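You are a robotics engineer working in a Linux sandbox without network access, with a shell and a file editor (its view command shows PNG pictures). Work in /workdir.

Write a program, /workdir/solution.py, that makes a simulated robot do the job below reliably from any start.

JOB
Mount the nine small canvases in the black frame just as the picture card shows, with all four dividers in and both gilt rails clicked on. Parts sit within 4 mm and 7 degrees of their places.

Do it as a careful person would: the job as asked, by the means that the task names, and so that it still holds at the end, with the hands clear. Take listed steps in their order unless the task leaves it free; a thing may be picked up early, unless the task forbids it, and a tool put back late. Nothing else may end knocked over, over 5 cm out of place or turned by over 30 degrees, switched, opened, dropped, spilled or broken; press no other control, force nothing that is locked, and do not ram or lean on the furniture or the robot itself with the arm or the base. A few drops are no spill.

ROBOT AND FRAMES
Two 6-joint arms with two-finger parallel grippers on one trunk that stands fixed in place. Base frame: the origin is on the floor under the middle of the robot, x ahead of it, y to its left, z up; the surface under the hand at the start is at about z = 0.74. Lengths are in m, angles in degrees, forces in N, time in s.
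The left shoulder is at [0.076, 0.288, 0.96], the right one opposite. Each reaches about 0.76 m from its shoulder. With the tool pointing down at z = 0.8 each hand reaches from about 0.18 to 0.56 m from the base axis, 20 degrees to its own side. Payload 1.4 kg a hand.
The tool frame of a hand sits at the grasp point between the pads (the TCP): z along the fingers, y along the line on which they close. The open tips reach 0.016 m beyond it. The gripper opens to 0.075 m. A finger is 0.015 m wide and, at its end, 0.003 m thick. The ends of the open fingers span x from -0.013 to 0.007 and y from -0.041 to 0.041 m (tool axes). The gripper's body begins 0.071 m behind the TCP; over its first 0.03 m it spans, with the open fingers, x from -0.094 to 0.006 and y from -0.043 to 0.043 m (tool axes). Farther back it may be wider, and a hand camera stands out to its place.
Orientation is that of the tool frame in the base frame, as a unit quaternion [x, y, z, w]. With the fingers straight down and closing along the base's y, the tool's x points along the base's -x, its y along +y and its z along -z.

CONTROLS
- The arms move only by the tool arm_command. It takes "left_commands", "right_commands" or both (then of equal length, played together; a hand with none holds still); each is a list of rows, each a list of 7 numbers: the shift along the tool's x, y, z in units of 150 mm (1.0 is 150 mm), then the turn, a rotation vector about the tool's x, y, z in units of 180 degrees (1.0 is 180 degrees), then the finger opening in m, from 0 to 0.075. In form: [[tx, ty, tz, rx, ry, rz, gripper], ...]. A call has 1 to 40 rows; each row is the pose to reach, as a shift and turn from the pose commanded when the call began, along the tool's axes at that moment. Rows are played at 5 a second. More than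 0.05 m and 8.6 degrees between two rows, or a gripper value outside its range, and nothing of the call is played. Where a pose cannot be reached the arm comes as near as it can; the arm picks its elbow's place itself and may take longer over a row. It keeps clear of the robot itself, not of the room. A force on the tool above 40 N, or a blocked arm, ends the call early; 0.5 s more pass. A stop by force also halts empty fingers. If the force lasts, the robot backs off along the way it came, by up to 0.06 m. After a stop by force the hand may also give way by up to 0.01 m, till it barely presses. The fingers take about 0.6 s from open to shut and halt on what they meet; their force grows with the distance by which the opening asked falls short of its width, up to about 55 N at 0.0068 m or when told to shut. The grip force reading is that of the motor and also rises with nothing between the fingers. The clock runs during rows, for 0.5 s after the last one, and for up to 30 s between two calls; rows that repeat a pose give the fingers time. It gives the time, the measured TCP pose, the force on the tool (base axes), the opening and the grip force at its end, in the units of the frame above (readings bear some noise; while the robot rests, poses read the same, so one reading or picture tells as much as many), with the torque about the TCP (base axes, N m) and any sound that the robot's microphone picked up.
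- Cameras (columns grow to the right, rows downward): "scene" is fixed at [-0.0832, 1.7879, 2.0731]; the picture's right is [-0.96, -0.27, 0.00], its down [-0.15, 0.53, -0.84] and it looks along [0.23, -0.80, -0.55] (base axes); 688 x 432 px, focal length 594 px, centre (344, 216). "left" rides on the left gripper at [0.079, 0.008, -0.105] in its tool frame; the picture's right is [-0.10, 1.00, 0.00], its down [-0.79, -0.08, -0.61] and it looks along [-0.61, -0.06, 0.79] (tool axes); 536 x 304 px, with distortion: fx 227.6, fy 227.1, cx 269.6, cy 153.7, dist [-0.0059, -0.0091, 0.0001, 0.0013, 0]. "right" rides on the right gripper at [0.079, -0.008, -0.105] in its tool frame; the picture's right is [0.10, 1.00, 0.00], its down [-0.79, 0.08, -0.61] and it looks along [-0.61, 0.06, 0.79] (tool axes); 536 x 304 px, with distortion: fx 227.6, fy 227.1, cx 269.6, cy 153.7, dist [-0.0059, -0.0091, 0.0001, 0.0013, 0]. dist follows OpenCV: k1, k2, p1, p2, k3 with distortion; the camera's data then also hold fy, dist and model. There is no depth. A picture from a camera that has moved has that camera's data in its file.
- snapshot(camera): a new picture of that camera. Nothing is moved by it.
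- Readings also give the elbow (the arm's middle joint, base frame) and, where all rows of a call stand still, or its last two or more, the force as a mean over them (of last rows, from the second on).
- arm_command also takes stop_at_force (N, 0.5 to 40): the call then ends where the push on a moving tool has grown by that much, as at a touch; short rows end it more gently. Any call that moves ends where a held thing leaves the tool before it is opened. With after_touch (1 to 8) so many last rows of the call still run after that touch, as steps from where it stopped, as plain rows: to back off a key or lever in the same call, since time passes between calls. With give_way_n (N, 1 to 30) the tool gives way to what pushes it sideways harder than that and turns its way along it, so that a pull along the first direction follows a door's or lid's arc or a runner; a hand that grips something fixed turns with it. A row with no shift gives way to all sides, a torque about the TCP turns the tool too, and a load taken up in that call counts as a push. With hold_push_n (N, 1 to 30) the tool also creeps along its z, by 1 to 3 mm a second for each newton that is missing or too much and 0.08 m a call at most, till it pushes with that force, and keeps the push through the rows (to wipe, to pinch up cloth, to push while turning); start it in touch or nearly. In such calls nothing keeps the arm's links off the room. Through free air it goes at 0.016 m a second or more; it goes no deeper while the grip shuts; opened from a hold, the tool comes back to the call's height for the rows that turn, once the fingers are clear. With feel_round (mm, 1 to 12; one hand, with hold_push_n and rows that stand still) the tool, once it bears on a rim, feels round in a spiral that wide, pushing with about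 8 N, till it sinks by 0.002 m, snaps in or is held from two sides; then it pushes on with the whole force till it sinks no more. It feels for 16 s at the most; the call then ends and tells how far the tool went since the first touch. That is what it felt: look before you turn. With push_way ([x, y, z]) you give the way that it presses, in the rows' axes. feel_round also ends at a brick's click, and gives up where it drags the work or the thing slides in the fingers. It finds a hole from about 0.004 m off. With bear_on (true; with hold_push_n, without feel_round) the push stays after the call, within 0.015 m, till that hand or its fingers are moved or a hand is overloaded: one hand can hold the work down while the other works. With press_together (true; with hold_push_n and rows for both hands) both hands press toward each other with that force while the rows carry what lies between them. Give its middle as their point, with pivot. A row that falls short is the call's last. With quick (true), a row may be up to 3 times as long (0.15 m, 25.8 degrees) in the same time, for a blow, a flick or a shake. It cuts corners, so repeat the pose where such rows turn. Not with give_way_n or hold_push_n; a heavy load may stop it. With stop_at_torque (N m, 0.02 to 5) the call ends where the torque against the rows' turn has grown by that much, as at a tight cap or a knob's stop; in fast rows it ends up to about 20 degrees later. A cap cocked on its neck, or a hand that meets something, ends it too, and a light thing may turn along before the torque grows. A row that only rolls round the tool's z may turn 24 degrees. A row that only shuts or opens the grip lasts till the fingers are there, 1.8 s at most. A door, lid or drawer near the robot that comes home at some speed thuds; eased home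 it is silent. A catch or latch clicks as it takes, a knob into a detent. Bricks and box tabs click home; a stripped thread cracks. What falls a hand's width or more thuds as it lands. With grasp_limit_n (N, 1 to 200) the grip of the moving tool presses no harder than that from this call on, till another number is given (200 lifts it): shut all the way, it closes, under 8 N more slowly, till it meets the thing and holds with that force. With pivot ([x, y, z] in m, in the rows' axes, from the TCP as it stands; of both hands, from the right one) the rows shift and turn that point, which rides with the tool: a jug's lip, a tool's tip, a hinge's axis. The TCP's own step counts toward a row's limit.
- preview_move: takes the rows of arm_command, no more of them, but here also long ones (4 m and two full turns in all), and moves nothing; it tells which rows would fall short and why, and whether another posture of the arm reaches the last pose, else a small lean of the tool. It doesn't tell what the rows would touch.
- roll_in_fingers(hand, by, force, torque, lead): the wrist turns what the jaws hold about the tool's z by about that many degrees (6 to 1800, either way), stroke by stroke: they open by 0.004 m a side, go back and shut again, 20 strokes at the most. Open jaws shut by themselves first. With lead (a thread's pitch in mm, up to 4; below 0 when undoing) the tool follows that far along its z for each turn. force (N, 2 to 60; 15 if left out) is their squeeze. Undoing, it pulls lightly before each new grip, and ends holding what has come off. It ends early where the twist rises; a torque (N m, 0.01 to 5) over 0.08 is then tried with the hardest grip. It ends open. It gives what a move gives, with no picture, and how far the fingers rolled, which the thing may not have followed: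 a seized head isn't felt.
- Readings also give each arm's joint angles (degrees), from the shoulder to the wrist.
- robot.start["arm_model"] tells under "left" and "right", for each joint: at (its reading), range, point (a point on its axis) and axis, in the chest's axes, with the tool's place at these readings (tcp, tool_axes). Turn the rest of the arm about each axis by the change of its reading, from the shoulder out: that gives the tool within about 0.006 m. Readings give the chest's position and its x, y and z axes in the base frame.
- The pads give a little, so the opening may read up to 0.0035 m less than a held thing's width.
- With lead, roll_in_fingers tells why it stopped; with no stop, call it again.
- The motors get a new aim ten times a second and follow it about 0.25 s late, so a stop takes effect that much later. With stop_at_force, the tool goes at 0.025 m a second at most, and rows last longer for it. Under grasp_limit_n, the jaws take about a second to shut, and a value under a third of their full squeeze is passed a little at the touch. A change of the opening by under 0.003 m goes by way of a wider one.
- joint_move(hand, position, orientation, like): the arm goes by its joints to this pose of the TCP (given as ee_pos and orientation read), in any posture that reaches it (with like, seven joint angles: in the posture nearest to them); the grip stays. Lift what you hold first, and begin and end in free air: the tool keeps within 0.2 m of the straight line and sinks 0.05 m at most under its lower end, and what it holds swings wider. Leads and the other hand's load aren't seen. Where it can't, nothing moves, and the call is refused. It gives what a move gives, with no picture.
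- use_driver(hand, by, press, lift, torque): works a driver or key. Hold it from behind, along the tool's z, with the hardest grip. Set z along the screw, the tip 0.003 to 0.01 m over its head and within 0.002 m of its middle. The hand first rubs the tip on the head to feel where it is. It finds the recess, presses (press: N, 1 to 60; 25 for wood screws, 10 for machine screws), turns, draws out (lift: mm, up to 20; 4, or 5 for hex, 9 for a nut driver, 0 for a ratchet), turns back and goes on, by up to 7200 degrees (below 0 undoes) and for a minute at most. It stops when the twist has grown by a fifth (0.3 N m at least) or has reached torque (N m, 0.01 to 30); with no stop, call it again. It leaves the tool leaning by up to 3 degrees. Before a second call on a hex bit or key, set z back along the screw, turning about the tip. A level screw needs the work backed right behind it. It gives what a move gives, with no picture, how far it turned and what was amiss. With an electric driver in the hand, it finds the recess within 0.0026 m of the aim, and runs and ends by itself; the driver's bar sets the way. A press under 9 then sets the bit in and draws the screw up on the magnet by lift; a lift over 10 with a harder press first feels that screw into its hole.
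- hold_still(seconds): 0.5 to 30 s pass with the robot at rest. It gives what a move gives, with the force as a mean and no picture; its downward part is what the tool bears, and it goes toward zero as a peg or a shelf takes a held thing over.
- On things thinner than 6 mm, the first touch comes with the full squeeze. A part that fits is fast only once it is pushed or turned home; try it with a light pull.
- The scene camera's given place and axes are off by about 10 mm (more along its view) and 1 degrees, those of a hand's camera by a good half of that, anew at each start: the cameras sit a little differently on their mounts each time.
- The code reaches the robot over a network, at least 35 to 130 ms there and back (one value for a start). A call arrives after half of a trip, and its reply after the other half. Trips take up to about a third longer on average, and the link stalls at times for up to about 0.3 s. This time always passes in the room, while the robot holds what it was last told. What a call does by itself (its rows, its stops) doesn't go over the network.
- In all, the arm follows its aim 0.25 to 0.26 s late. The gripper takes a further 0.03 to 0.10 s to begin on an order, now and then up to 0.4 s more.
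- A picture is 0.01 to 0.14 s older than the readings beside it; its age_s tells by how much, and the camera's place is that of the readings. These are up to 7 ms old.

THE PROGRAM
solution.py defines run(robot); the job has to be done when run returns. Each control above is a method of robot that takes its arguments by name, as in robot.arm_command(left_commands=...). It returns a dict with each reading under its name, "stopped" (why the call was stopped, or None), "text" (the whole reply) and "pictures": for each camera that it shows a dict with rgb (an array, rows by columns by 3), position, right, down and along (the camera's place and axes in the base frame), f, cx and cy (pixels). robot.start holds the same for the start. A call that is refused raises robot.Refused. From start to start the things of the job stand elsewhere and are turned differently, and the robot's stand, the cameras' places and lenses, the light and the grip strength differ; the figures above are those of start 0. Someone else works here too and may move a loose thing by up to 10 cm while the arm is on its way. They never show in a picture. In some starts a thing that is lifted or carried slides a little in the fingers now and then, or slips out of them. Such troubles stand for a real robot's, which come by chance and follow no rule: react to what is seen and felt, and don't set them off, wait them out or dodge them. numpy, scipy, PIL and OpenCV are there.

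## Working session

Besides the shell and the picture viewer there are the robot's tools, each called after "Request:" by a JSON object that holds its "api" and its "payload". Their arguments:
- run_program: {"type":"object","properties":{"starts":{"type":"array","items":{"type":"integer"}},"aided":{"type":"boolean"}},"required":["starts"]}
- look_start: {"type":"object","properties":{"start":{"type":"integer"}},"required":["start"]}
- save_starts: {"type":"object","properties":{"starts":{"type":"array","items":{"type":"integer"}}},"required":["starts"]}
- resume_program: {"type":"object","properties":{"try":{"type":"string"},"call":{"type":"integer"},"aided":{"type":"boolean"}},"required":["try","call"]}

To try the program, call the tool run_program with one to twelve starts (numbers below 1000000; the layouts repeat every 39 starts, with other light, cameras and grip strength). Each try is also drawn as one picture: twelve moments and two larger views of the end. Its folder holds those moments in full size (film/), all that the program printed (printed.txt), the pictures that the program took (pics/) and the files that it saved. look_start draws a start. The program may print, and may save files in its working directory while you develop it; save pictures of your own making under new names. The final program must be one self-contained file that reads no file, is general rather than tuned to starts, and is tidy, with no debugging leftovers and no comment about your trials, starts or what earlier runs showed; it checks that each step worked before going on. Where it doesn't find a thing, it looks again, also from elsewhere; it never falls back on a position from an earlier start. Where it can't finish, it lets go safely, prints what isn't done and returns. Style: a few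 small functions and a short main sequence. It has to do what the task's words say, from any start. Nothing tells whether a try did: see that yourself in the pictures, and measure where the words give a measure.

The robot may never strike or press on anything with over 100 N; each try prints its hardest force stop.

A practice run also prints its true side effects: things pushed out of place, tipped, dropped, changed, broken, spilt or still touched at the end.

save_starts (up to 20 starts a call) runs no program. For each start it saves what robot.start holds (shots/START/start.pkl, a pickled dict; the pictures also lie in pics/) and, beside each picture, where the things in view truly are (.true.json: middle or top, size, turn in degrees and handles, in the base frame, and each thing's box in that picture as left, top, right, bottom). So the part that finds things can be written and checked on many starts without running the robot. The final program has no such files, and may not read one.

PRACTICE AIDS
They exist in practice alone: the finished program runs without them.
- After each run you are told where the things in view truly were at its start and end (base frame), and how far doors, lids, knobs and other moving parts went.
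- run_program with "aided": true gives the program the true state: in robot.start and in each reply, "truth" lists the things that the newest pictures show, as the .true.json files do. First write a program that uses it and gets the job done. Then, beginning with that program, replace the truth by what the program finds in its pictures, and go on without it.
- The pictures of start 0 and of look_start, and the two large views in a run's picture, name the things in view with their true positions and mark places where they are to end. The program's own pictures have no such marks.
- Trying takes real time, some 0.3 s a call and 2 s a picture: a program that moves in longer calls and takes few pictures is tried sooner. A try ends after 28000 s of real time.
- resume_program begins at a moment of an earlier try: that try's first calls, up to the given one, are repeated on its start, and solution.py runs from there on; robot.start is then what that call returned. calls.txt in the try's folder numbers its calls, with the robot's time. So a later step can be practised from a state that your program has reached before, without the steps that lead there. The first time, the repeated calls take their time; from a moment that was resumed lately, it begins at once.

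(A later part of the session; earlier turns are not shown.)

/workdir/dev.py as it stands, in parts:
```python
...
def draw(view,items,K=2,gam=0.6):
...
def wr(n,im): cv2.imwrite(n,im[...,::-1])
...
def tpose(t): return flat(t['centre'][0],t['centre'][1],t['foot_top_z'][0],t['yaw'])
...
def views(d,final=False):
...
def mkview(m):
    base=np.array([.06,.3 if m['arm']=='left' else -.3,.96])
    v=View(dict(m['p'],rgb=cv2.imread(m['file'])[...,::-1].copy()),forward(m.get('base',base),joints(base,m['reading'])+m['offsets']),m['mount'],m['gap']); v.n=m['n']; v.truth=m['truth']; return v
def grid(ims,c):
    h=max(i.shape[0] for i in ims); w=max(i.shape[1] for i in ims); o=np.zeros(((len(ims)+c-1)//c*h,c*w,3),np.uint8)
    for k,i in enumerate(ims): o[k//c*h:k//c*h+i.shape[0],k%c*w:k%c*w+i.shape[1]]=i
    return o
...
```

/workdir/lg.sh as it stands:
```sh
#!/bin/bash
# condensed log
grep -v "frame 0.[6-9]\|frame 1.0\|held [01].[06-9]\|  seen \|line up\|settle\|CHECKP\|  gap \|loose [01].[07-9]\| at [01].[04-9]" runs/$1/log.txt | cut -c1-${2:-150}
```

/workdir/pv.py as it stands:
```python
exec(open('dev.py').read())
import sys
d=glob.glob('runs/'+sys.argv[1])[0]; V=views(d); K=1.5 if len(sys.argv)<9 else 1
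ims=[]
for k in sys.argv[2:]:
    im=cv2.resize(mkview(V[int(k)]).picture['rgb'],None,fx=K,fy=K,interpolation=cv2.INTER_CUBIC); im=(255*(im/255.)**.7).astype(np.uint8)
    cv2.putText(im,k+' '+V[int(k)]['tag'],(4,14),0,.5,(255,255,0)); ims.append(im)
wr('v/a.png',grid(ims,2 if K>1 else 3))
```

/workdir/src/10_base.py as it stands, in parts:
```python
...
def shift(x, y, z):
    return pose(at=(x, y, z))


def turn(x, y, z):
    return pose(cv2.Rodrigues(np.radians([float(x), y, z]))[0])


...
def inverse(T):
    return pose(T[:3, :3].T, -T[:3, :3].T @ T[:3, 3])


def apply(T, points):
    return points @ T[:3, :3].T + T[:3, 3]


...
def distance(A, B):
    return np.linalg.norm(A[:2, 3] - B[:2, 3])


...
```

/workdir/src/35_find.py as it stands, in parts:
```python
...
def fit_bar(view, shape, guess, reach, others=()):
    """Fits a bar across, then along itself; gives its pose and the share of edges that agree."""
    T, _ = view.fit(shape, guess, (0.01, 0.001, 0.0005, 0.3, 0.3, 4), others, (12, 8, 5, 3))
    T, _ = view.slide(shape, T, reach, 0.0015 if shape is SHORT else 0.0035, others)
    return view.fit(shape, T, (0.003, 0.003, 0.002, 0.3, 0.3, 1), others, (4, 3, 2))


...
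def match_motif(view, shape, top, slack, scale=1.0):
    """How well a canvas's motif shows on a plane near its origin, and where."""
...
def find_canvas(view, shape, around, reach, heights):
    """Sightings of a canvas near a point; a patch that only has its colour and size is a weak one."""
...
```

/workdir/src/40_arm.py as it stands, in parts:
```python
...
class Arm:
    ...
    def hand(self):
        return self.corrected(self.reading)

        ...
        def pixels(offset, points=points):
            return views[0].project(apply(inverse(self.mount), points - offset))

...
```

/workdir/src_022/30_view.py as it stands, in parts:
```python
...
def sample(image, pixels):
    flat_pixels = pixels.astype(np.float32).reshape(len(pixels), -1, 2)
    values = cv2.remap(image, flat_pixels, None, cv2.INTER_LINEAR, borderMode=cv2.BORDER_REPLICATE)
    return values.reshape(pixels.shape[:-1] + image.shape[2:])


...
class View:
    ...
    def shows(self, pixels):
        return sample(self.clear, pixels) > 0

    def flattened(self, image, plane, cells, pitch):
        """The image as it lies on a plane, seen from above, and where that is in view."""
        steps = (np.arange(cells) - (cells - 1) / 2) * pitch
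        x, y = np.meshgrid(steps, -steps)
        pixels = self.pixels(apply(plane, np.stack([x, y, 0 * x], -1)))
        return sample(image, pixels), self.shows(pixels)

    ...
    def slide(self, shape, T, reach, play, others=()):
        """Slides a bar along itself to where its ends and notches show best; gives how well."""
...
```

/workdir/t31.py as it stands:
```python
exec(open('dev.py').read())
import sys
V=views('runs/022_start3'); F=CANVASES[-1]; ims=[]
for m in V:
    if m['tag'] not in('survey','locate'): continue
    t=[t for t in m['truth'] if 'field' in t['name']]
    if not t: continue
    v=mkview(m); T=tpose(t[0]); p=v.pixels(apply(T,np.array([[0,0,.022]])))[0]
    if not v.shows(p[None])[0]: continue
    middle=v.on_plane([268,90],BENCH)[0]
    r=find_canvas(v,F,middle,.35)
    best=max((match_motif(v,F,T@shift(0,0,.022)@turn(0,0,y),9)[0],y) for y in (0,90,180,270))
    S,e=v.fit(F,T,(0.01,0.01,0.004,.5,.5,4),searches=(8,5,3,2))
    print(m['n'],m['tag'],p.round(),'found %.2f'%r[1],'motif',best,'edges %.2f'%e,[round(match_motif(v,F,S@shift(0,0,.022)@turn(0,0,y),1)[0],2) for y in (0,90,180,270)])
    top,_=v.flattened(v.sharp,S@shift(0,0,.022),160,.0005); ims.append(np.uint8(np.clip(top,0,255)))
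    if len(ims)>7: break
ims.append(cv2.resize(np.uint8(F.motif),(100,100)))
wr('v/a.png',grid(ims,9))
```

```bash
cd /workdir; ./lg.sh 023_start29 140 | head -48; grep "  seen" runs/023_start29/log.txt | head -4
```

```text
calibrate left 7 2.53 [-0.    0.62 -0.16  1.39  2.08 -0.87] [ 509.47 -149.93  740.      0.      0.     89.35]
calibrate left 6 0.76 [-0.    0.54  0.04  1.1   2.09 -1.2 ] [ 509.07 -151.43  740.      0.      0.     89.01]
calibrate right 8 0.89 [0.   0.62 0.21 0.57 0.32 1.52] [ 495.29 -119.48  740.      0.      0.     86.58]
card [0.84 0.91 0.58 0.88 0.83 0.9  0.86 0.86 0.62] [-0.11  0.19  0.05  0.04  0.01 -0.05  0.22  0.02  0.62]
DRAW [ 495.29 -119.48  740.      0.      0.     86.58] [380.   -59.48 740.     0.     0.    86.58] ['white divider']
   set down [ 2.7   1.33 -1.1   0.02 -0.18  0.04]
DRAW [ 495.29 -119.48  740.      0.      0.     86.58] [380.   -59.48 740.     0.     0.    86.58] []
   slide 0.0 right [-107.     60.9    24.9   127.28  127.28   -0.  ]
243 PLAN grey divider 0.0 left side -90 lean 0 [457. 172. 751.  89.] [392. -30. 747.  85.] True
252 PLAN grey divider 0.1 left side -90 lean 0 [443. 162. 751.  84.] [392. -30. 747.  85.] True
   stroke 0 [ 1.26  0.29  3.1  -1.2  -0.19  0.13] [] TRUE(153 -31 z 6..6 yaw 0) n 61
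   sits grey divider [0.7  1.   0.72 1.  ] apart 1.44 off [ 0.8  4.   4.5  0.8 -1.1  0.3] TRUE(153 -31 z 6..6 yaw 0) n 63
333 PLAN grey divider 0.0 right side -90 lean 0 [401. -31. 748.  85.] [ 336. -380.  740.  160.] False
   set down [1.87 1.11 0.72 0.37 0.08 0.18]
372 PLAN grey divider 0.0 right side -90 lean 0 [ 334. -380.  740.  160.] [395. -97. 746.  85.] True
   stroke 0 [ 1.32 -1.14  4.21  0.89 -0.32  0.48] [] TRUE(219 -29 z 6..6 yaw 0) n 74
   sits grey divider [0.7  1.   0.76 1.  ] apart 0.99 off [-0.8  4.8  4.  -2.9 -0.3  4.8] TRUE(219 -29 z 6..6 yaw 0) n 76
465 PLAN grey divider 0.0 right side -90 lean 0 [391. -94. 750.  85.] [ 336. -380.  740.  160.] False
   set down [ 1.62 -0.34  1.08  0.13  0.13  0.11]
491 PLAN grey divider 0.0 right side -90 lean 0 [ 335. -379.  740.  160.] [391. -94. 748.  85.] True
   stroke 0 [ 1.9  -0.58  4.6   0.83 -0.19  0.42] [] TRUE(220 -28 z 6..6 yaw 0) n 87
   stroke 1 [ 1.74  0.85  1.27  0.79 -0.62 -0.01] [] TRUE(221 -26 z 6..6 yaw 0) n 90
   sits grey divider [0.71 1.   0.76 1.  ] apart 0.96 off [-0.7  2.1  3.9 -0.3 -0.6 -0.3] TRUE(221 -26 z 6..6 yaw 0) n 92
600 PLAN grey divider 0.0 right side -90 lean 0 [394. -96. 750.  85.] [ 336. -380.  740.  145.] False
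   set down [ 1.52 -0.42  1.81  0.06  0.04  0.02]
627 PLAN grey divider 0.0 right side -90 lean 0 [ 335. -379.  740.  145.] [394. -96. 748.  85.] True
   stroke 0 [ 0.94  0.75  3.23  1.23 -0.36 -0.04] [] TRUE(222 -24 z 6..6 yaw 0) n 103
   sits grey divider [0.7  1.   0.76 1.  ] apart 0.95 off [-0.8  2.7  4.  -0.9 -0.3  0.2] TRUE(222 -24 z 6..6 yaw 0) n 105
715 PLAN grey divider 0.0 right side -90 lean 0 [395. -97. 749.  85.] [ 336. -380.  740.  145.] False
   set down [1.05 0.25 1.83 0.08 0.19 0.07]
742 PLAN grey divider 0.0 right side -90 lean 0 [ 335. -380.  740.  145.] [395. -97. 747.  85.] True
   stroke 0 [ 0.11 -0.06  4.44  0.98 -0.44 -0.44] [] TRUE(225 -26 z 6..6 yaw -1) n 116
   sits grey divider [0.7  1.   0.73 1.  ] apart 1.13 off [-0.6  2.4  4.   0.2 -0.4 -0.3] TRUE(225 -26 z 6..6 yaw -1) n 118
827 PLAN grey divider 0.0 right side -90 lean 0 [ 396. -101.  750.   85.] [ 336. -380.  740.  130.] False
   set down [ 1.41  1.81  1.75  0.45  0.1  -0.07]
853 PLAN grey divider 0.0 right side -90 lean 0 [ 334. -380.  740.  130.] [ 396. -101.  748.   85.] True
   stroke 0 [ 1.76  0.33  0.42  0.97 -0.48 -0.09] [] TRUE(225 -24 z 6..6 yaw -1) n 129
   sits grey divider [0.7  1.   0.74 1.  ] apart 1.11 off [-0.7  2.1  3.8 -0.1 -0.7 -0.2] TRUE(225 -24 z 6..6 yaw -1) n 131
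925 PLAN grey divider 0.0 right side -90 lean 0 [ 398. -101.  749.   85.] [ 364. -340.  740.  115.] False
   set down [ 0.89  1.56  1.97  0.13  0.14 -0.03]
951 PLAN grey divider 0.0 right side -90 lean 0 [ 362. -340.  740.  115.] [ 398. -101.  747.   85.] True
   stroke 0 [ 0.47 -1.11  4.95  0.81 -0.44  0.56] [] TRUE(227 -23 z 6..6 yaw -1) n 142
   stroke 1 [ 1.7  -0.39  5.56  1.46 -0.35  0.57] [] TRUE(228 -18 z 6..6 yaw 0) n 147
   set down [-0.36 -0.07  0.88  0.02  0.03  0.06]
1106 PLAN grey divider 0.0 right side -90 lean 0 [ 476. -260.  740.   85.] [ 398. -105.  746.   85.] True
   stroke 0 [ 1.13 -0.84  6.16  0.51 -0.39  0.37] [] TRUE(229 -18 z 6..6 yaw 0) n 155
   stroke 1 [ 1.37  1.    2.44  0.29 -0.4   0.1 ] [] TRUE(232 -15 z 6..6 yaw 0) n 160
   sits grey divider [0.71 1.   0.75 1.  ] apart 0.97 off [-0.2  2.   3.8  0.2 -0.6 -0.4] TRUE(232 -15 z 6..6 yaw 0) n 162
  seen short divider 0.92 [457. 172. 751.  89.] err [   1.   -1.   -1. -180.]
  seen short divider 0.92 [458.  82. 740.  91.] err [   3.    2.  -12. -178.]
  seen long divider 0.89 [456. 128. 752.  89.] err [  1.  -1.   0. 180.]
  seen long divider 0.88 [456.  37. 740.  91.] err [   4.    2.  -12. -178.]
```

```bash
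cd /workdir; cat > moved.py <<'E'
exec(open('dev.py').read())
import sys
for d in sorted(sum([glob.glob('runs/'+a) for a in sys.argv[1:]],[])):
    V=views(d); last={}
    for m in V:
        if not m['tag'].startswith(('calib','card','survey','draw')): continue
        for t in m['truth'] or []:
            if 'divider' in t['name'] and 'rest' not in t['name'] or 'rail' in t['name']: continue
            c=np.array(t['centre'])
            if t['name'] in last and np.linalg.norm(c-last[t['name']])>.004: print(d,m['n'],m['tag'],m['time'],t['name'],last[t['name']],c,t['yaw'])
            last[t['name']]=c
E
python3 moved.py '023_*' | cut -c1-150; grep -h "loose.*ends" runs/023_start29/log.txt | head -8 | cut -c1-120;  for s in 0 7 18 12; do grep -h "loose.*ends" runs/023_start$s/log.txt | awk '{for(i=1;i<=NF;i++) if($i=="ends") printf "%s/%s ",$2,$(i+1)}'; echo; done; python3 pv.py 023_start29 53 54 55 56
```

```text
runs/023_start0 37 draw frame 156.8 floater frame [ 0.46 -0.03  0.75] [ 0.39 -0.03  0.75] -87.0
runs/023_start12 37 draw frame 147.5 floater frame [ 0.45 -0.09  0.75] [ 0.42 -0.05  0.75] -96.0
runs/023_start18 37 draw frame 157.1 floater frame [ 0.34 -0.04  0.75] [ 0.37 -0.04  0.75] -91.0
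runs/023_start29 21 calibrate 63.5 floater frame [ 0.5  -0.15  0.75] [ 0.5  -0.12  0.75] 86.0
runs/023_start29 52 draw frame 242.9 floater frame [ 0.5  -0.12  0.75] [ 0.4  -0.06  0.75] 84.0
runs/023_start7 37 draw frame 157.3 floater frame [ 0.34 -0.04  0.75] [ 0.35 -0.04  0.75] 178.0
    loose 1.00 [ 1.47 -3.03  0.76 -0.16  0.29 -1.61] ends 0.56 T(2 4 11 tilt 0/0) n 47
    loose 0.89 [-10.25  13.17  -0.05  -0.13   0.37  -4.68] ends 0.19 T(44 -6 2 tilt 0/1) n 53
    loose 0.89 [-0.62 -0.29  0.03 -0.08  0.41 -0.03] ends 0.21 T(-44 -6 1 tilt 0/1) n 54
    loose 0.90 [ 2.91  2.37 -0.44 -0.39 -0.45  0.26] ends 0.13 T(151 -33 3 tilt 0/0) n 64
    loose 0.91 [-0.43  3.98  0.01 -0.31 -0.27 -0.08] ends 0.20 T(70 -511 9 tilt 0/0) n 67
    loose 0.86 [-3.78  2.82 -0.3  -0.24 -0.08  0.42] ends 0.20 T(220 -39 2 tilt 0/0) n 77
    loose 0.91 [ 0.02 -0.89  0.52 -0.2  -0.43  0.2 ] ends 0.20 T(66 -505 9 tilt 0/0) n 80
    loose 0.88 [-2.07  3.91 -1.09 -0.48 -0.38 -0.46] ends 0.17 T(221 -34 2 tilt 0/1) n 93
0.97/0.85 0.93/0.29 1.00/0.55 1.00/0.92 0.99/0.80 0.99/0.39 
0.94/0.86 0.95/0.86 1.00/0.57 1.00/0.57 0.96/0.83 0.93/0.85 
0.99/0.29 0.94/0.29 1.00/0.54 0.91/0.43 1.00/0.55 0.99/0.83 0.60/0.83 0.86/0.23 
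0.94/0.85 0.89/0.84 1.00/0.86 1.00/0.86 0.99/0.82 0.97/0.81 0.88/0.57 
```

View /workdir/v/a.png

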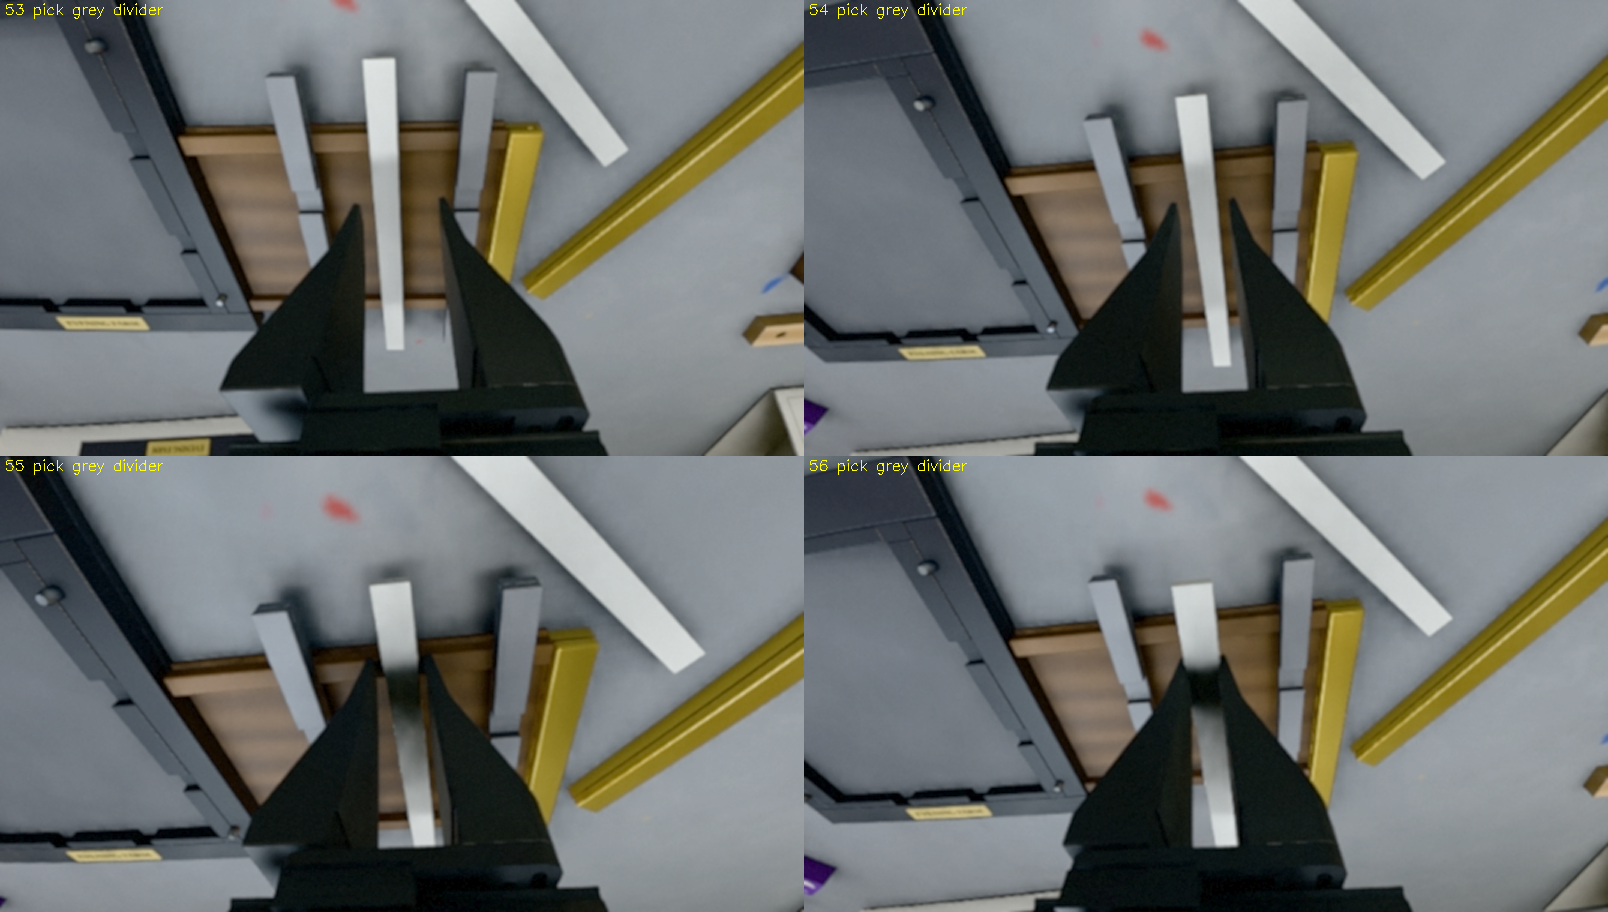

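```bash
cd /workdir; cat > t36.py <<'E'
exec(open('dev.py').read())
import sys,re
ims=[]
for d in sorted(sum([glob.glob('runs/'+a) for a in sys.argv[1:]],[])):
    V=views(d); out={SHORT:[],LONG:[]}
    ns=[int(l.split()[-1]) for l in open(d+'/log.txt') if l.startswith('    loose')]
    for n in ns:
        m=V[n]
        if 'divider' not in m['tag']: continue
        v=mkview(m); ts=[t for t in v.truth if t['name'] in('short divider','long divider')]
        t=min(ts,key=lambda t:abs(apply(inverse(tpose(t)),v.hand[:3,3])[0])+abs(np.linalg.norm(t['centre'][:2]-v.hand[:2,3])-.058))
        s=SHORT if 'short' in t['name'] else LONG
        if len(out[s])>=3: continue
        r=[]
        for h in (SHORT,LONG):
            T,q=fit_bar(v,h,tpose(t),.015); r.append(v.slide(h,T,.003,.0015)[1])
            if h is s: P=T
        ys=np.arange(-.1,.1,.0005); px=v.pixels(apply(P,np.array([[(x,y,.01) for x in(-.003,0,.003)] for y in ys])))
        prof=np.log(sample(v.sharp.mean(2),px).mean(1)+10); sh=v.shows(px).all(1)
        dip=np.minimum(np.roll(prof,10),np.roll(prof,-10))-prof; dip[~(sh&np.roll(sh,10)&np.roll(sh,-10))|(abs(ys)>.06)]=0
        around, in_view = v.flattened(v.soft.min(2), P, 24, 0.01)
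        br=np.percentile(sample(v.soft.min(2),px)[:,1][sh],70)/np.percentile(around[in_view],60)
        out[s].append('%d:%.2f/%.2f d%.2f b%.2f'%(n,*r,dip.max(),br))
        if s is SHORT and r[0]<.5: ims.append(draw(v,[(s,P)],1))
    print(d[5:],'G',*out[SHORT],'| W',*out[LONG])
if ims: wr('v/a.png',grid(ims[:6],3))
E
python3 t36.py '02[23]_*'
```

```text
022_start0 G 40:0.85/0.57 d0.93 b1.29 45:0.85/0.57 d0.98 b1.27 48:0.83/0.55 d1.06 b1.01 | W 67:0.29/0.56 d0.02 b1.84 75:0.21/0.57 d0.01 b2.65
022_start23 G 36:0.85/0.57 d0.94 b1.29 44:0.29/0.57 d0.01 b1.00 | W 52:0.20/0.57 d0.02 b2.19 60:0.18/0.94 d0.02 b1.76
022_start3 G | W
022_start7 G 38:0.86/0.57 d1.36 b1.03 48:0.86/0.57 d1.41 b1.34 | W 56:0.21/0.57 d0.01 b2.42 64:0.16/0.57 d0.01 b1.64
023_start0 G 38:0.85/0.57 d0.95 b1.29 47:0.29/0.57 d0.00 b1.10 | W 56:0.21/0.56 d0.01 b1.61 65:0.20/0.92 d0.01 b3.01
023_start12 G 38:0.85/0.57 d1.10 b1.09 49:0.84/0.50 d1.01 b1.11 | W 59:0.16/0.86 d0.05 b1.44 69:0.18/0.86 d0.06 b1.96
023_start18 G 38:0.29/0.57 d0.01 b1.45 46:0.29/0.57 d0.02 b1.27 | W 54:0.20/0.56 d0.03 b1.62 66:0.15/0.44 d0.01 b1.61 74:0.17/0.56 d0.02 b2.40
023_start29 G | W 47:0.22/0.57 d0.03 b1.98 53:0.19/0.56 d0.01 b1.96 54:0.20/0.56 d0.00 b1.85
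023_start3 G | W
023_start7 G 38:0.86/0.57 d1.33 b1.03 48:0.86/0.57 d1.39 b1.28 | W 59:0.20/0.57 d0.01 b2.01 68:0.17/0.57 d0.01 b1.61
```

View /workdir/v/a.png

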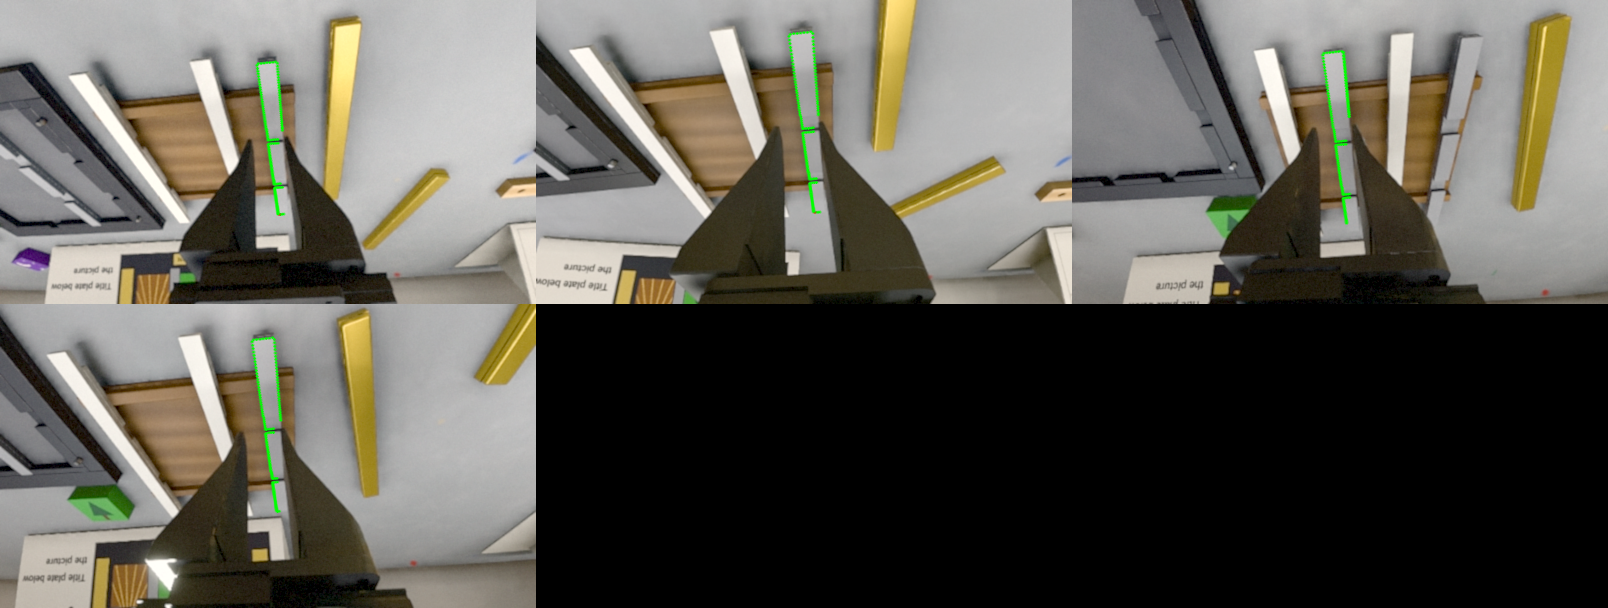

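```bash
cd /workdir; sed -i "s/022_start3/023_start3/" t31.py; python3 - <<'E'
s=open('t31.py').read().replace("r=find_canvas(v,F,middle,.35)","r=(0,max([0]+[s.quality for s in find_canvas(v,F,middle,.35,lambda T:()) if distance(s.pose,T)<.04]))").replace("print(m['n'],m['tag'],p.round(),","print(m['n'],m['tag'],'d %.2f'%np.linalg.norm(v.camera[:3,3]-T[:3,3]),p.round(),").replace(",[round(match_motif(v,F,S@shift(0,0,.022)@turn(0,0,y),1)[0],2) for y in (0,90,180,270)]",",np.array([match_motif(v,F,S@shift(0,0,.022)@turn(0,0,y),1)[0] for y in (0,90,180,270)])").replace("'motif',best,","")
open('t31.py','w').write(s)
E
python3 t31.py; ./lg.sh 023_start18 150 | grep -v "sits.*canvas\|stroke 0\|set down" | tail -42
```

```text
31 survey d 0.64 [  9. 174.] found 0.29 edges 1.00 [ 0.02 -0.28 -0.37 -0.24]
32 survey d 0.53 [161. 199.] found 0.32 edges 0.99 [ 0.3  -0.04 -0.17 -0.05]
36 locate d 0.31 [259. 126.] found 0.27 edges 0.98 [-2.04 -1.89 -1.77 -1.88]
37 locate d 0.49 [399. 178.] found 0.30 edges 0.90 [ 0.23 -0.02 -0.19 -0.  ]
39 locate d 0.70 [376. 189.] found 0.00 edges 0.70 [ 0.09 -0.13 -0.15  0.05]
43 locate d 0.64 [  8. 171.] found 0.31 edges 1.00 [ 0.07 -0.26 -0.36 -0.23]
44 locate d 0.85 [  9. 193.] found 0.00 edges 0.45 [-0.2  -0.38 -0.2  -0.02]
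46 locate d 0.53 [159. 199.] found 0.32 edges 1.00 [ 0.3  -0.02 -0.17 -0.04]
1019 PLAN bird canvas 0.0 right side 90 lean 0 [ 419. -245.  735.  -79.] [ 419. -107.  746.  -90.] True
1068 PLAN moon canvas 1.8 right side 180 lean 10 [ 460. -345.  734.   73.] [420.  24. 745. -90.] True
    held 0.55 [-0.39 -0.12 -0.2   0.04  0.74 -0.19] T(2 -3 -0 tilt 2/0) n 169
1126 PLAN sun canvas 2.2 right side -0 lean 0 [ 535. -259.  736.   59.] [ 268. -460.  740.  -60.] False
1168 PLAN sun canvas 0.0 right side 90 lean 0 [ 269. -461.  740.  -60.] [352. -44. 747. -90.] True
    held 0.34 [ 0.24  0.64 -0.79 -0.1   2.41 -0.45] T(6 5 2 tilt 0/3) n 178
    held 0.56 [ 0.74  0.61 -1.42 -0.08 -0.87 -0.48] T(2 3 3 tilt 2/3) n 179
1228 PLAN mountain canvas 3.5 right side -0 lean 20 [ 626. -364.  736.  -30.] [324. 140. 740.  29.] False
    loose 0.44 [-1.2   0.07  1.17 -0.28 -0.52  0.28]  T(-3 6 3 tilt 0/1) n 185
  located mountain canvas [ 623.9  -360.4   737.5     0.12   -0.09  -29.26] 0.89 False
1241 PLAN mountain canvas 3.4 right side -0 lean 20 [ 624. -360.  738.  -29.] [324. 140. 740.  29.] False
    loose 0.46 [ 2.36 -2.45 -0.62  0.05 -0.86 -0.17]  T(-3 7 3 tilt 0/1) n 188
    at 0.30 [-1.04 -0.46 -2.49 -0.06  0.09  0.18] T(-1 4 2 tilt 0/0) n 189
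    held 0.57 [ 1.99  0.11  0.99 -0.46  1.26 -0.97] T(-3 6 1 tilt 0/2) n 190
1291 PLAN mountain canvas 0.0 left side -0 lean 0 [323. 138. 740.  30.] [351.  22. 747. -91.] True
1368 PLAN tree canvas 3.4 left side -90 lean 20 [533.  28. 734.  89.] [296. 140. 740.  -0.] False
    at 0.27 [-0.74 -0.99  0.18  0.54 -1.35 -0.19] T(12 -1 5 tilt 0/1) n 201
    held 0.42 [ 3.28 -0.06  2.83  0.08  2.06 -1.8 ] T(-3 7 3 tilt 1/2) n 202
1406 PLAN tree canvas 0.0 left side -0 lean 0 [294. 143. 740.   0.] [290. -47. 746. -90.] True
    loose 0.67 [ 1.06  2.17 -4.36 -0.06 -0.19 -0.97]  T(-1 5 4 tilt 0/0) n 203
1475 PLAN gilt rail 0.0 left side -90 lean 0 [458. 329. 736. 104.] [356.  59. 756.  89.] True
   TEXT left heard: snap
    opened ['snap']
   TEXT left heard: pop
   TEXT left heard: snap
   pressed 8 ['snap', 'pop', 'snap'] [ 1.6   1.02 -0.82  0.76  0.34  0.23]
   sits gilt rail [0.89 1.   0.94 1.  ] apart 1.34 off [ 1.  -0.7 -0.6  1.2 -0.1 -0.3] TRUE(0 1 z 0..0 yaw 0) n 220
1544 PLAN gilt rail 3.6 left side -90 lean 0 [314. 432. 735.  83.] [296. 220. 740.  -1.] False
    loose 0.60 [-0.59  1.55 -2.96  0.12  0.05  1.14] ends 0.83 T(1 -1 8 tilt 0/1) n 221
    held 0.54 [ 0.18  0.15  0.02  0.02 -0.   -0.31] T(1 0 8 tilt 0/1) n 223
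    opened ['pop', 'snap']
1583 PLAN gilt rail 1.6 right side 90 lean 16 [294. 222. 740.  -1.] [ 352. -152.  754.  -91.] True
   TEXT right heard: snap
    opened ['snap']
   TEXT right heard: pop
   TEXT right heard: snap
   pressed 8 ['snap', 'pop', 'snap'] [ 2.56  0.88 -0.33  0.21 -0.16 -0.09]
    frame 0.58 [-0.15 -1.06 -1.02 -0.26 -0.46  0.04]
   sits gilt rail [0.86 1.   0.71 1.  ] apart 1.46 off [ 1.5  0.1 -0.1  1.9 -0.4  0.5] TRUE(1 -0 z 0..0 yaw 0) n 234
   sits gilt rail [0.65 1.   0.66 1.  ] apart -2.45 off [ 0.8 -0.6 -0.2  0.6 -0.3 -0.3] TRUE(1 1 z 0..0 yaw 0) n 236
   sits gilt rail [0.99 1.   0.9  1.  ] apart 1.49 off [ 1.  -0.2 -0.9  0.6 -0.9  0.2] TRUE(1 -0 z 0..0 yaw 0) n 236
END cpu 60 calls 733
```

View /workdir/v/a.png

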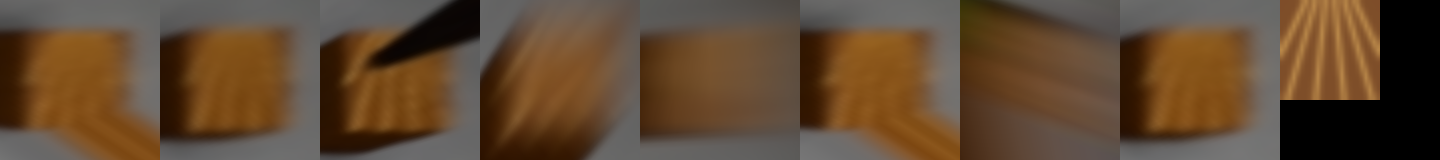

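```bash
cd /workdir && ls && wc -l src/* dev.py && cat dev.py && cat solution.py
```

```text
V.pkl
__pycache__
bars.npy
data.py
dev.py
edges.py
exp.py
exp_div.py
exp_ins.py
geo.py
kin.py
lab.py
lg.sh
lib_dev.py
moved.py
o1.txt
o2.txt
pics
pv.py
runs
shots
solution.py
src
src_022
start0
sub.py
t1.py
t10.py
t11.py
t12.py
t13.py
t14.py
t15.py
t16.py
t17.py
t18.py
t19.py
t2.py
t20.py
t21.py
t22.py
t23.py
t24.py
t25.py
t26.py
t27.py
t28.py
t29.py
t3.py
t30.py
t31.py
t32.py
t33.py
t34.py
t35.py
t36.py
t4.py
t5.py
t6.py
t7.py
t8.py
t9.py
tex.pkl
true.pkl
trunkxy.pkl
v
  150 src/10_base.py
  111 src/20_shapes.py
  162 src/30_view.py
  228 src/35_find.py
  229 src/40_arm.py
   84 src/45_plan.py
  234 src/50_bench.py
  465 src/60_job.py
  110 dev.py
 1773 total
# dev harness: loads the sources, adds logging
import glob,pickle,time,os,sys,json
for _f in sorted(glob.glob('/workdir/src/[0-9]*.py')): exec(compile(open(_f).read(),_f,'exec'))
np.set_printoptions(suppress=True,linewidth=200,precision=2)
def mm(T): v=to_vector(T); return np.r_[v[:3]*1000,v[3:]].round(2)
def say(*a):
    with open('log.txt','a') as f: print(*a,file=f)
def draw(view,items,K=2,gam=0.6):
    im=cv2.resize((255*np.clip(view.rgb/255.,0,1)**gam).astype(np.uint8),None,fx=K,fy=K,interpolation=cv2.INTER_CUBIC)
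    for i,(s,T) in enumerate(items):
        P,n,c=view.edges(s,T,items[:i]+items[i+1:])
        if len(P)==0: continue
        uv=view.pixels(apply(T,P)); off,st=find_edges(view.sharp,uv,n,c,2)
        for u,o,w in zip(uv,off,st):
            cv2.circle(im,tuple(np.round(((u+.5)*K-.5)*8).astype(int)),6,(0,255,0) if abs(o)<1 and w>10 else (255,0,0),-1,cv2.LINE_AA,3)
    return im
def wr(n,im): cv2.imwrite(n,im[...,::-1])
def things(arm):
    return arm.robot.snapshot(camera=arm.name)['truth']
def tpose(t): return flat(t['centre'][0],t['centre'][1],t['foot_top_z'][0],t['yaw'])
_VIEWS=[]; TAG=['']
def _look(self):
    r=self.robot.snapshot(camera=self.name); p=r['pictures'][self.name]; self.listen(r)
    if r.get('heard'): say('   HEARD in snapshot',r['heard'])
    with open('views.pkl','ab') as f: pickle.dump(dict(n=len(_VIEWS),arm=self.name,p={k:v for k,v in p.items() if k!='rgb'},base=self.base,reading=self.reading,offsets=self.offsets,mount=self.mount,gap=self.gap,truth=r.get('truth'),tag=TAG[0],time=self.reply['time_s']),f)
    _VIEWS.append(1); v=View(p,self.hand,self.mount,self.gap); v.n=len(_VIEWS)-1; v.truth=r.get('truth'); return v
Arm.look=_look
def views(d,final=False):
    out=[]; fs=[f for f in sorted(glob.glob(d+'/pics/*.png'),key=lambda f:int(f.split('/')[-1].split('_')[0])) if '/000_' not in f]
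    with open(d+'/views.pkl','rb') as f:
        while True:
            try: out.append(pickle.load(f))
            except EOFError: break
    last={m['arm']:m for m in out}
    for m,f in zip(out,fs):
        m['file']=f
        if final: m.update({k:v for k,v in last[m['arm']].items() if k in('offsets','mount','base')})
    return out
def mkview(m):
    base=np.array([.06,.3 if m['arm']=='left' else -.3,.96])
    v=View(dict(m['p'],rgb=cv2.imread(m['file'])[...,::-1].copy()),forward(m.get('base',base),joints(base,m['reading'])+m['offsets']),m['mount'],m['gap']); v.n=m['n']; v.truth=m['truth']; return v
def grid(ims,c):
    h=max(i.shape[0] for i in ims); w=max(i.shape[1] for i in ims); o=np.zeros(((len(ims)+c-1)//c*h,c*w,3),np.uint8)
    for k,i in enumerate(ims): o[k//c*h:k//c*h+i.shape[0],k%c*w:k%c*w+i.shape[1]]=i
    return o
def truth_in_frame(view,shape,place):
    if not getattr(view,'truth',None): return ''
    try:
        F=tpose([t for t in view.truth if 'frame' in t['name']][0]); S=F@place
        nm={SHORT:'short divider',LONG:'long divider'}.get(shape,shape.name)
        t=min((t for t in view.truth if t['name']==nm),key=lambda t:np.linalg.norm(t['centre']-S[:3,3]))
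        d=apply(inverse(S),np.array(t['centre']))*1000
        return 'TRUE(%.0f %.0f z %.0f..%.0f yaw %.0f)'%(d[0],d[1],(t['foot_top_z'][0]-BENCH-place[2,3])*1000,(t['foot_top_z'][1]-BENCH-place[2,3]-shape.height)*1000,(t['yaw']-yaw_of(S)+90)%180-90)
    except Exception as e: return 'TRUE?'
def report(bench,part,vs):
    nm={SHORT:'short divider',LONG:'long divider'}.get(part.shape,part.shape.name)
    ts=[t for v in vs for t in (v.truth or []) if t['name']==nm]
    if not ts: return say('  seen',nm,'%.2f'%part.quality,mm(part.pose)[[0,1,2,5]])
    t=min(ts,key=lambda t:np.linalg.norm(t['centre']-part.pose[:3,3])); e=mm(inverse(tpose(t))@part.pose)[[0,1,2,5]]
    say('  seen',nm,'%.2f'%part.quality,mm(part.pose)[[0,1,2,5]].round(0),'err',e.round(0))
def truth_of(view,shape,T):
    if not getattr(view,'truth',None): return ''
    nm={SHORT:'short divider',LONG:'long divider'}.get(shape,shape.name)
    ts=[t for t in view.truth if t['name']==nm]
    if not ts: return 'T?'
    t=min(ts,key=lambda t:np.linalg.norm(t['centre']-T[:3,3]))
    d=apply(inverse(T),np.array(t['centre']))*1000-[0,0,shape.height*500]
    return 'T(%.0f %.0f %.0f tilt %.0f/%.0f)'%(*d,t['tilt'],tilt_of(T))
_note=Arm.note
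def _n(self,reply):
    _note(self,reply)
    t=[l for l in reply.get('text','').split('\n') if l.strip() and not l.startswith(('left','right','time','chest','stops so far'))]
    if t and reply is not self.robot.start: say('   TEXT',self.name,' | '.join(t)[:400])
    if reply['time_s']>CAP[0]: CAP[0]=1e9; raise Lost('dev time cap')
Arm.note=_n
CAP=[2000]; RESUME=[None]
class Counted:
    def __init__(s,r,n=0): s.r=r; s.n=n; s.start=r.start; s.Refused=r.Refused
    def __getattr__(s,k):
        def f(**a): s.n+=1; return getattr(s.r,k)(**a)
        return f
SHAPES={s.name:s for s in (FRAME,*BARS,*CANVASES)}
def checkpoint(bench,part=None):
    class P(pickle.Pickler):
        def persistent_id(s,o):
            if isinstance(o,Shape): return ('shape',o.name)
            if isinstance(o,Arm): return ('arm',bench.arms.index(o))
            if isinstance(o,Part): return ('part',bench.parts.index(o))
            if isinstance(o,Counted): return ('robot',0)
    n=bench.left.robot.n
    with open('state_%d.pkl'%n,'wb') as f: P(f).dump((bench.__dict__,[dict(a.__dict__,reply={k:v for k,v in a.reply.items() if k!='pictures'}) for a in bench.arms],[p.__dict__ for p in bench.parts]))
    say('CHECKPOINT',n,part and part.shape.name)
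def restore(robot,path):
    b=Bench.__new__(Bench); arms=[Arm.__new__(Arm) for _ in range(2)]; parts=[Part(RAIL) for _ in range(15)]
    class U(pickle.Unpickler):
        def persistent_load(s,p): return {'shape':SHAPES,'arm':arms,'part':parts,'robot':[robot]}[p[0]][p[1]]
    d,A,Ps=U(open(path,'rb')).load(); b.__dict__.update(d)
    for o,x in zip(arms+parts,A+Ps): o.__dict__.update(x)
    b.set_place(parts[0],parts[0].place); return b
_run=run
def run(robot):
    import traceback
    global Bench,prepare
    robot=Counted(robot)
    try:
        if RESUME[0]:
            robot.n=int(RESUME[0].split('_')[-1][:-4]); b=restore(robot,'/workdir/runs/'+RESUME[0]); Bench=lambda r:b; prepare=lambda b:0
        _run(robot)
    except Exception: say(traceback.format_exc()); print('FAILED',traceback.format_exc()[-300:])
    say('END cpu %.0f calls %d'%(time.process_time(),robot.n))
exec(open('/workdir/dev.py').read())
```

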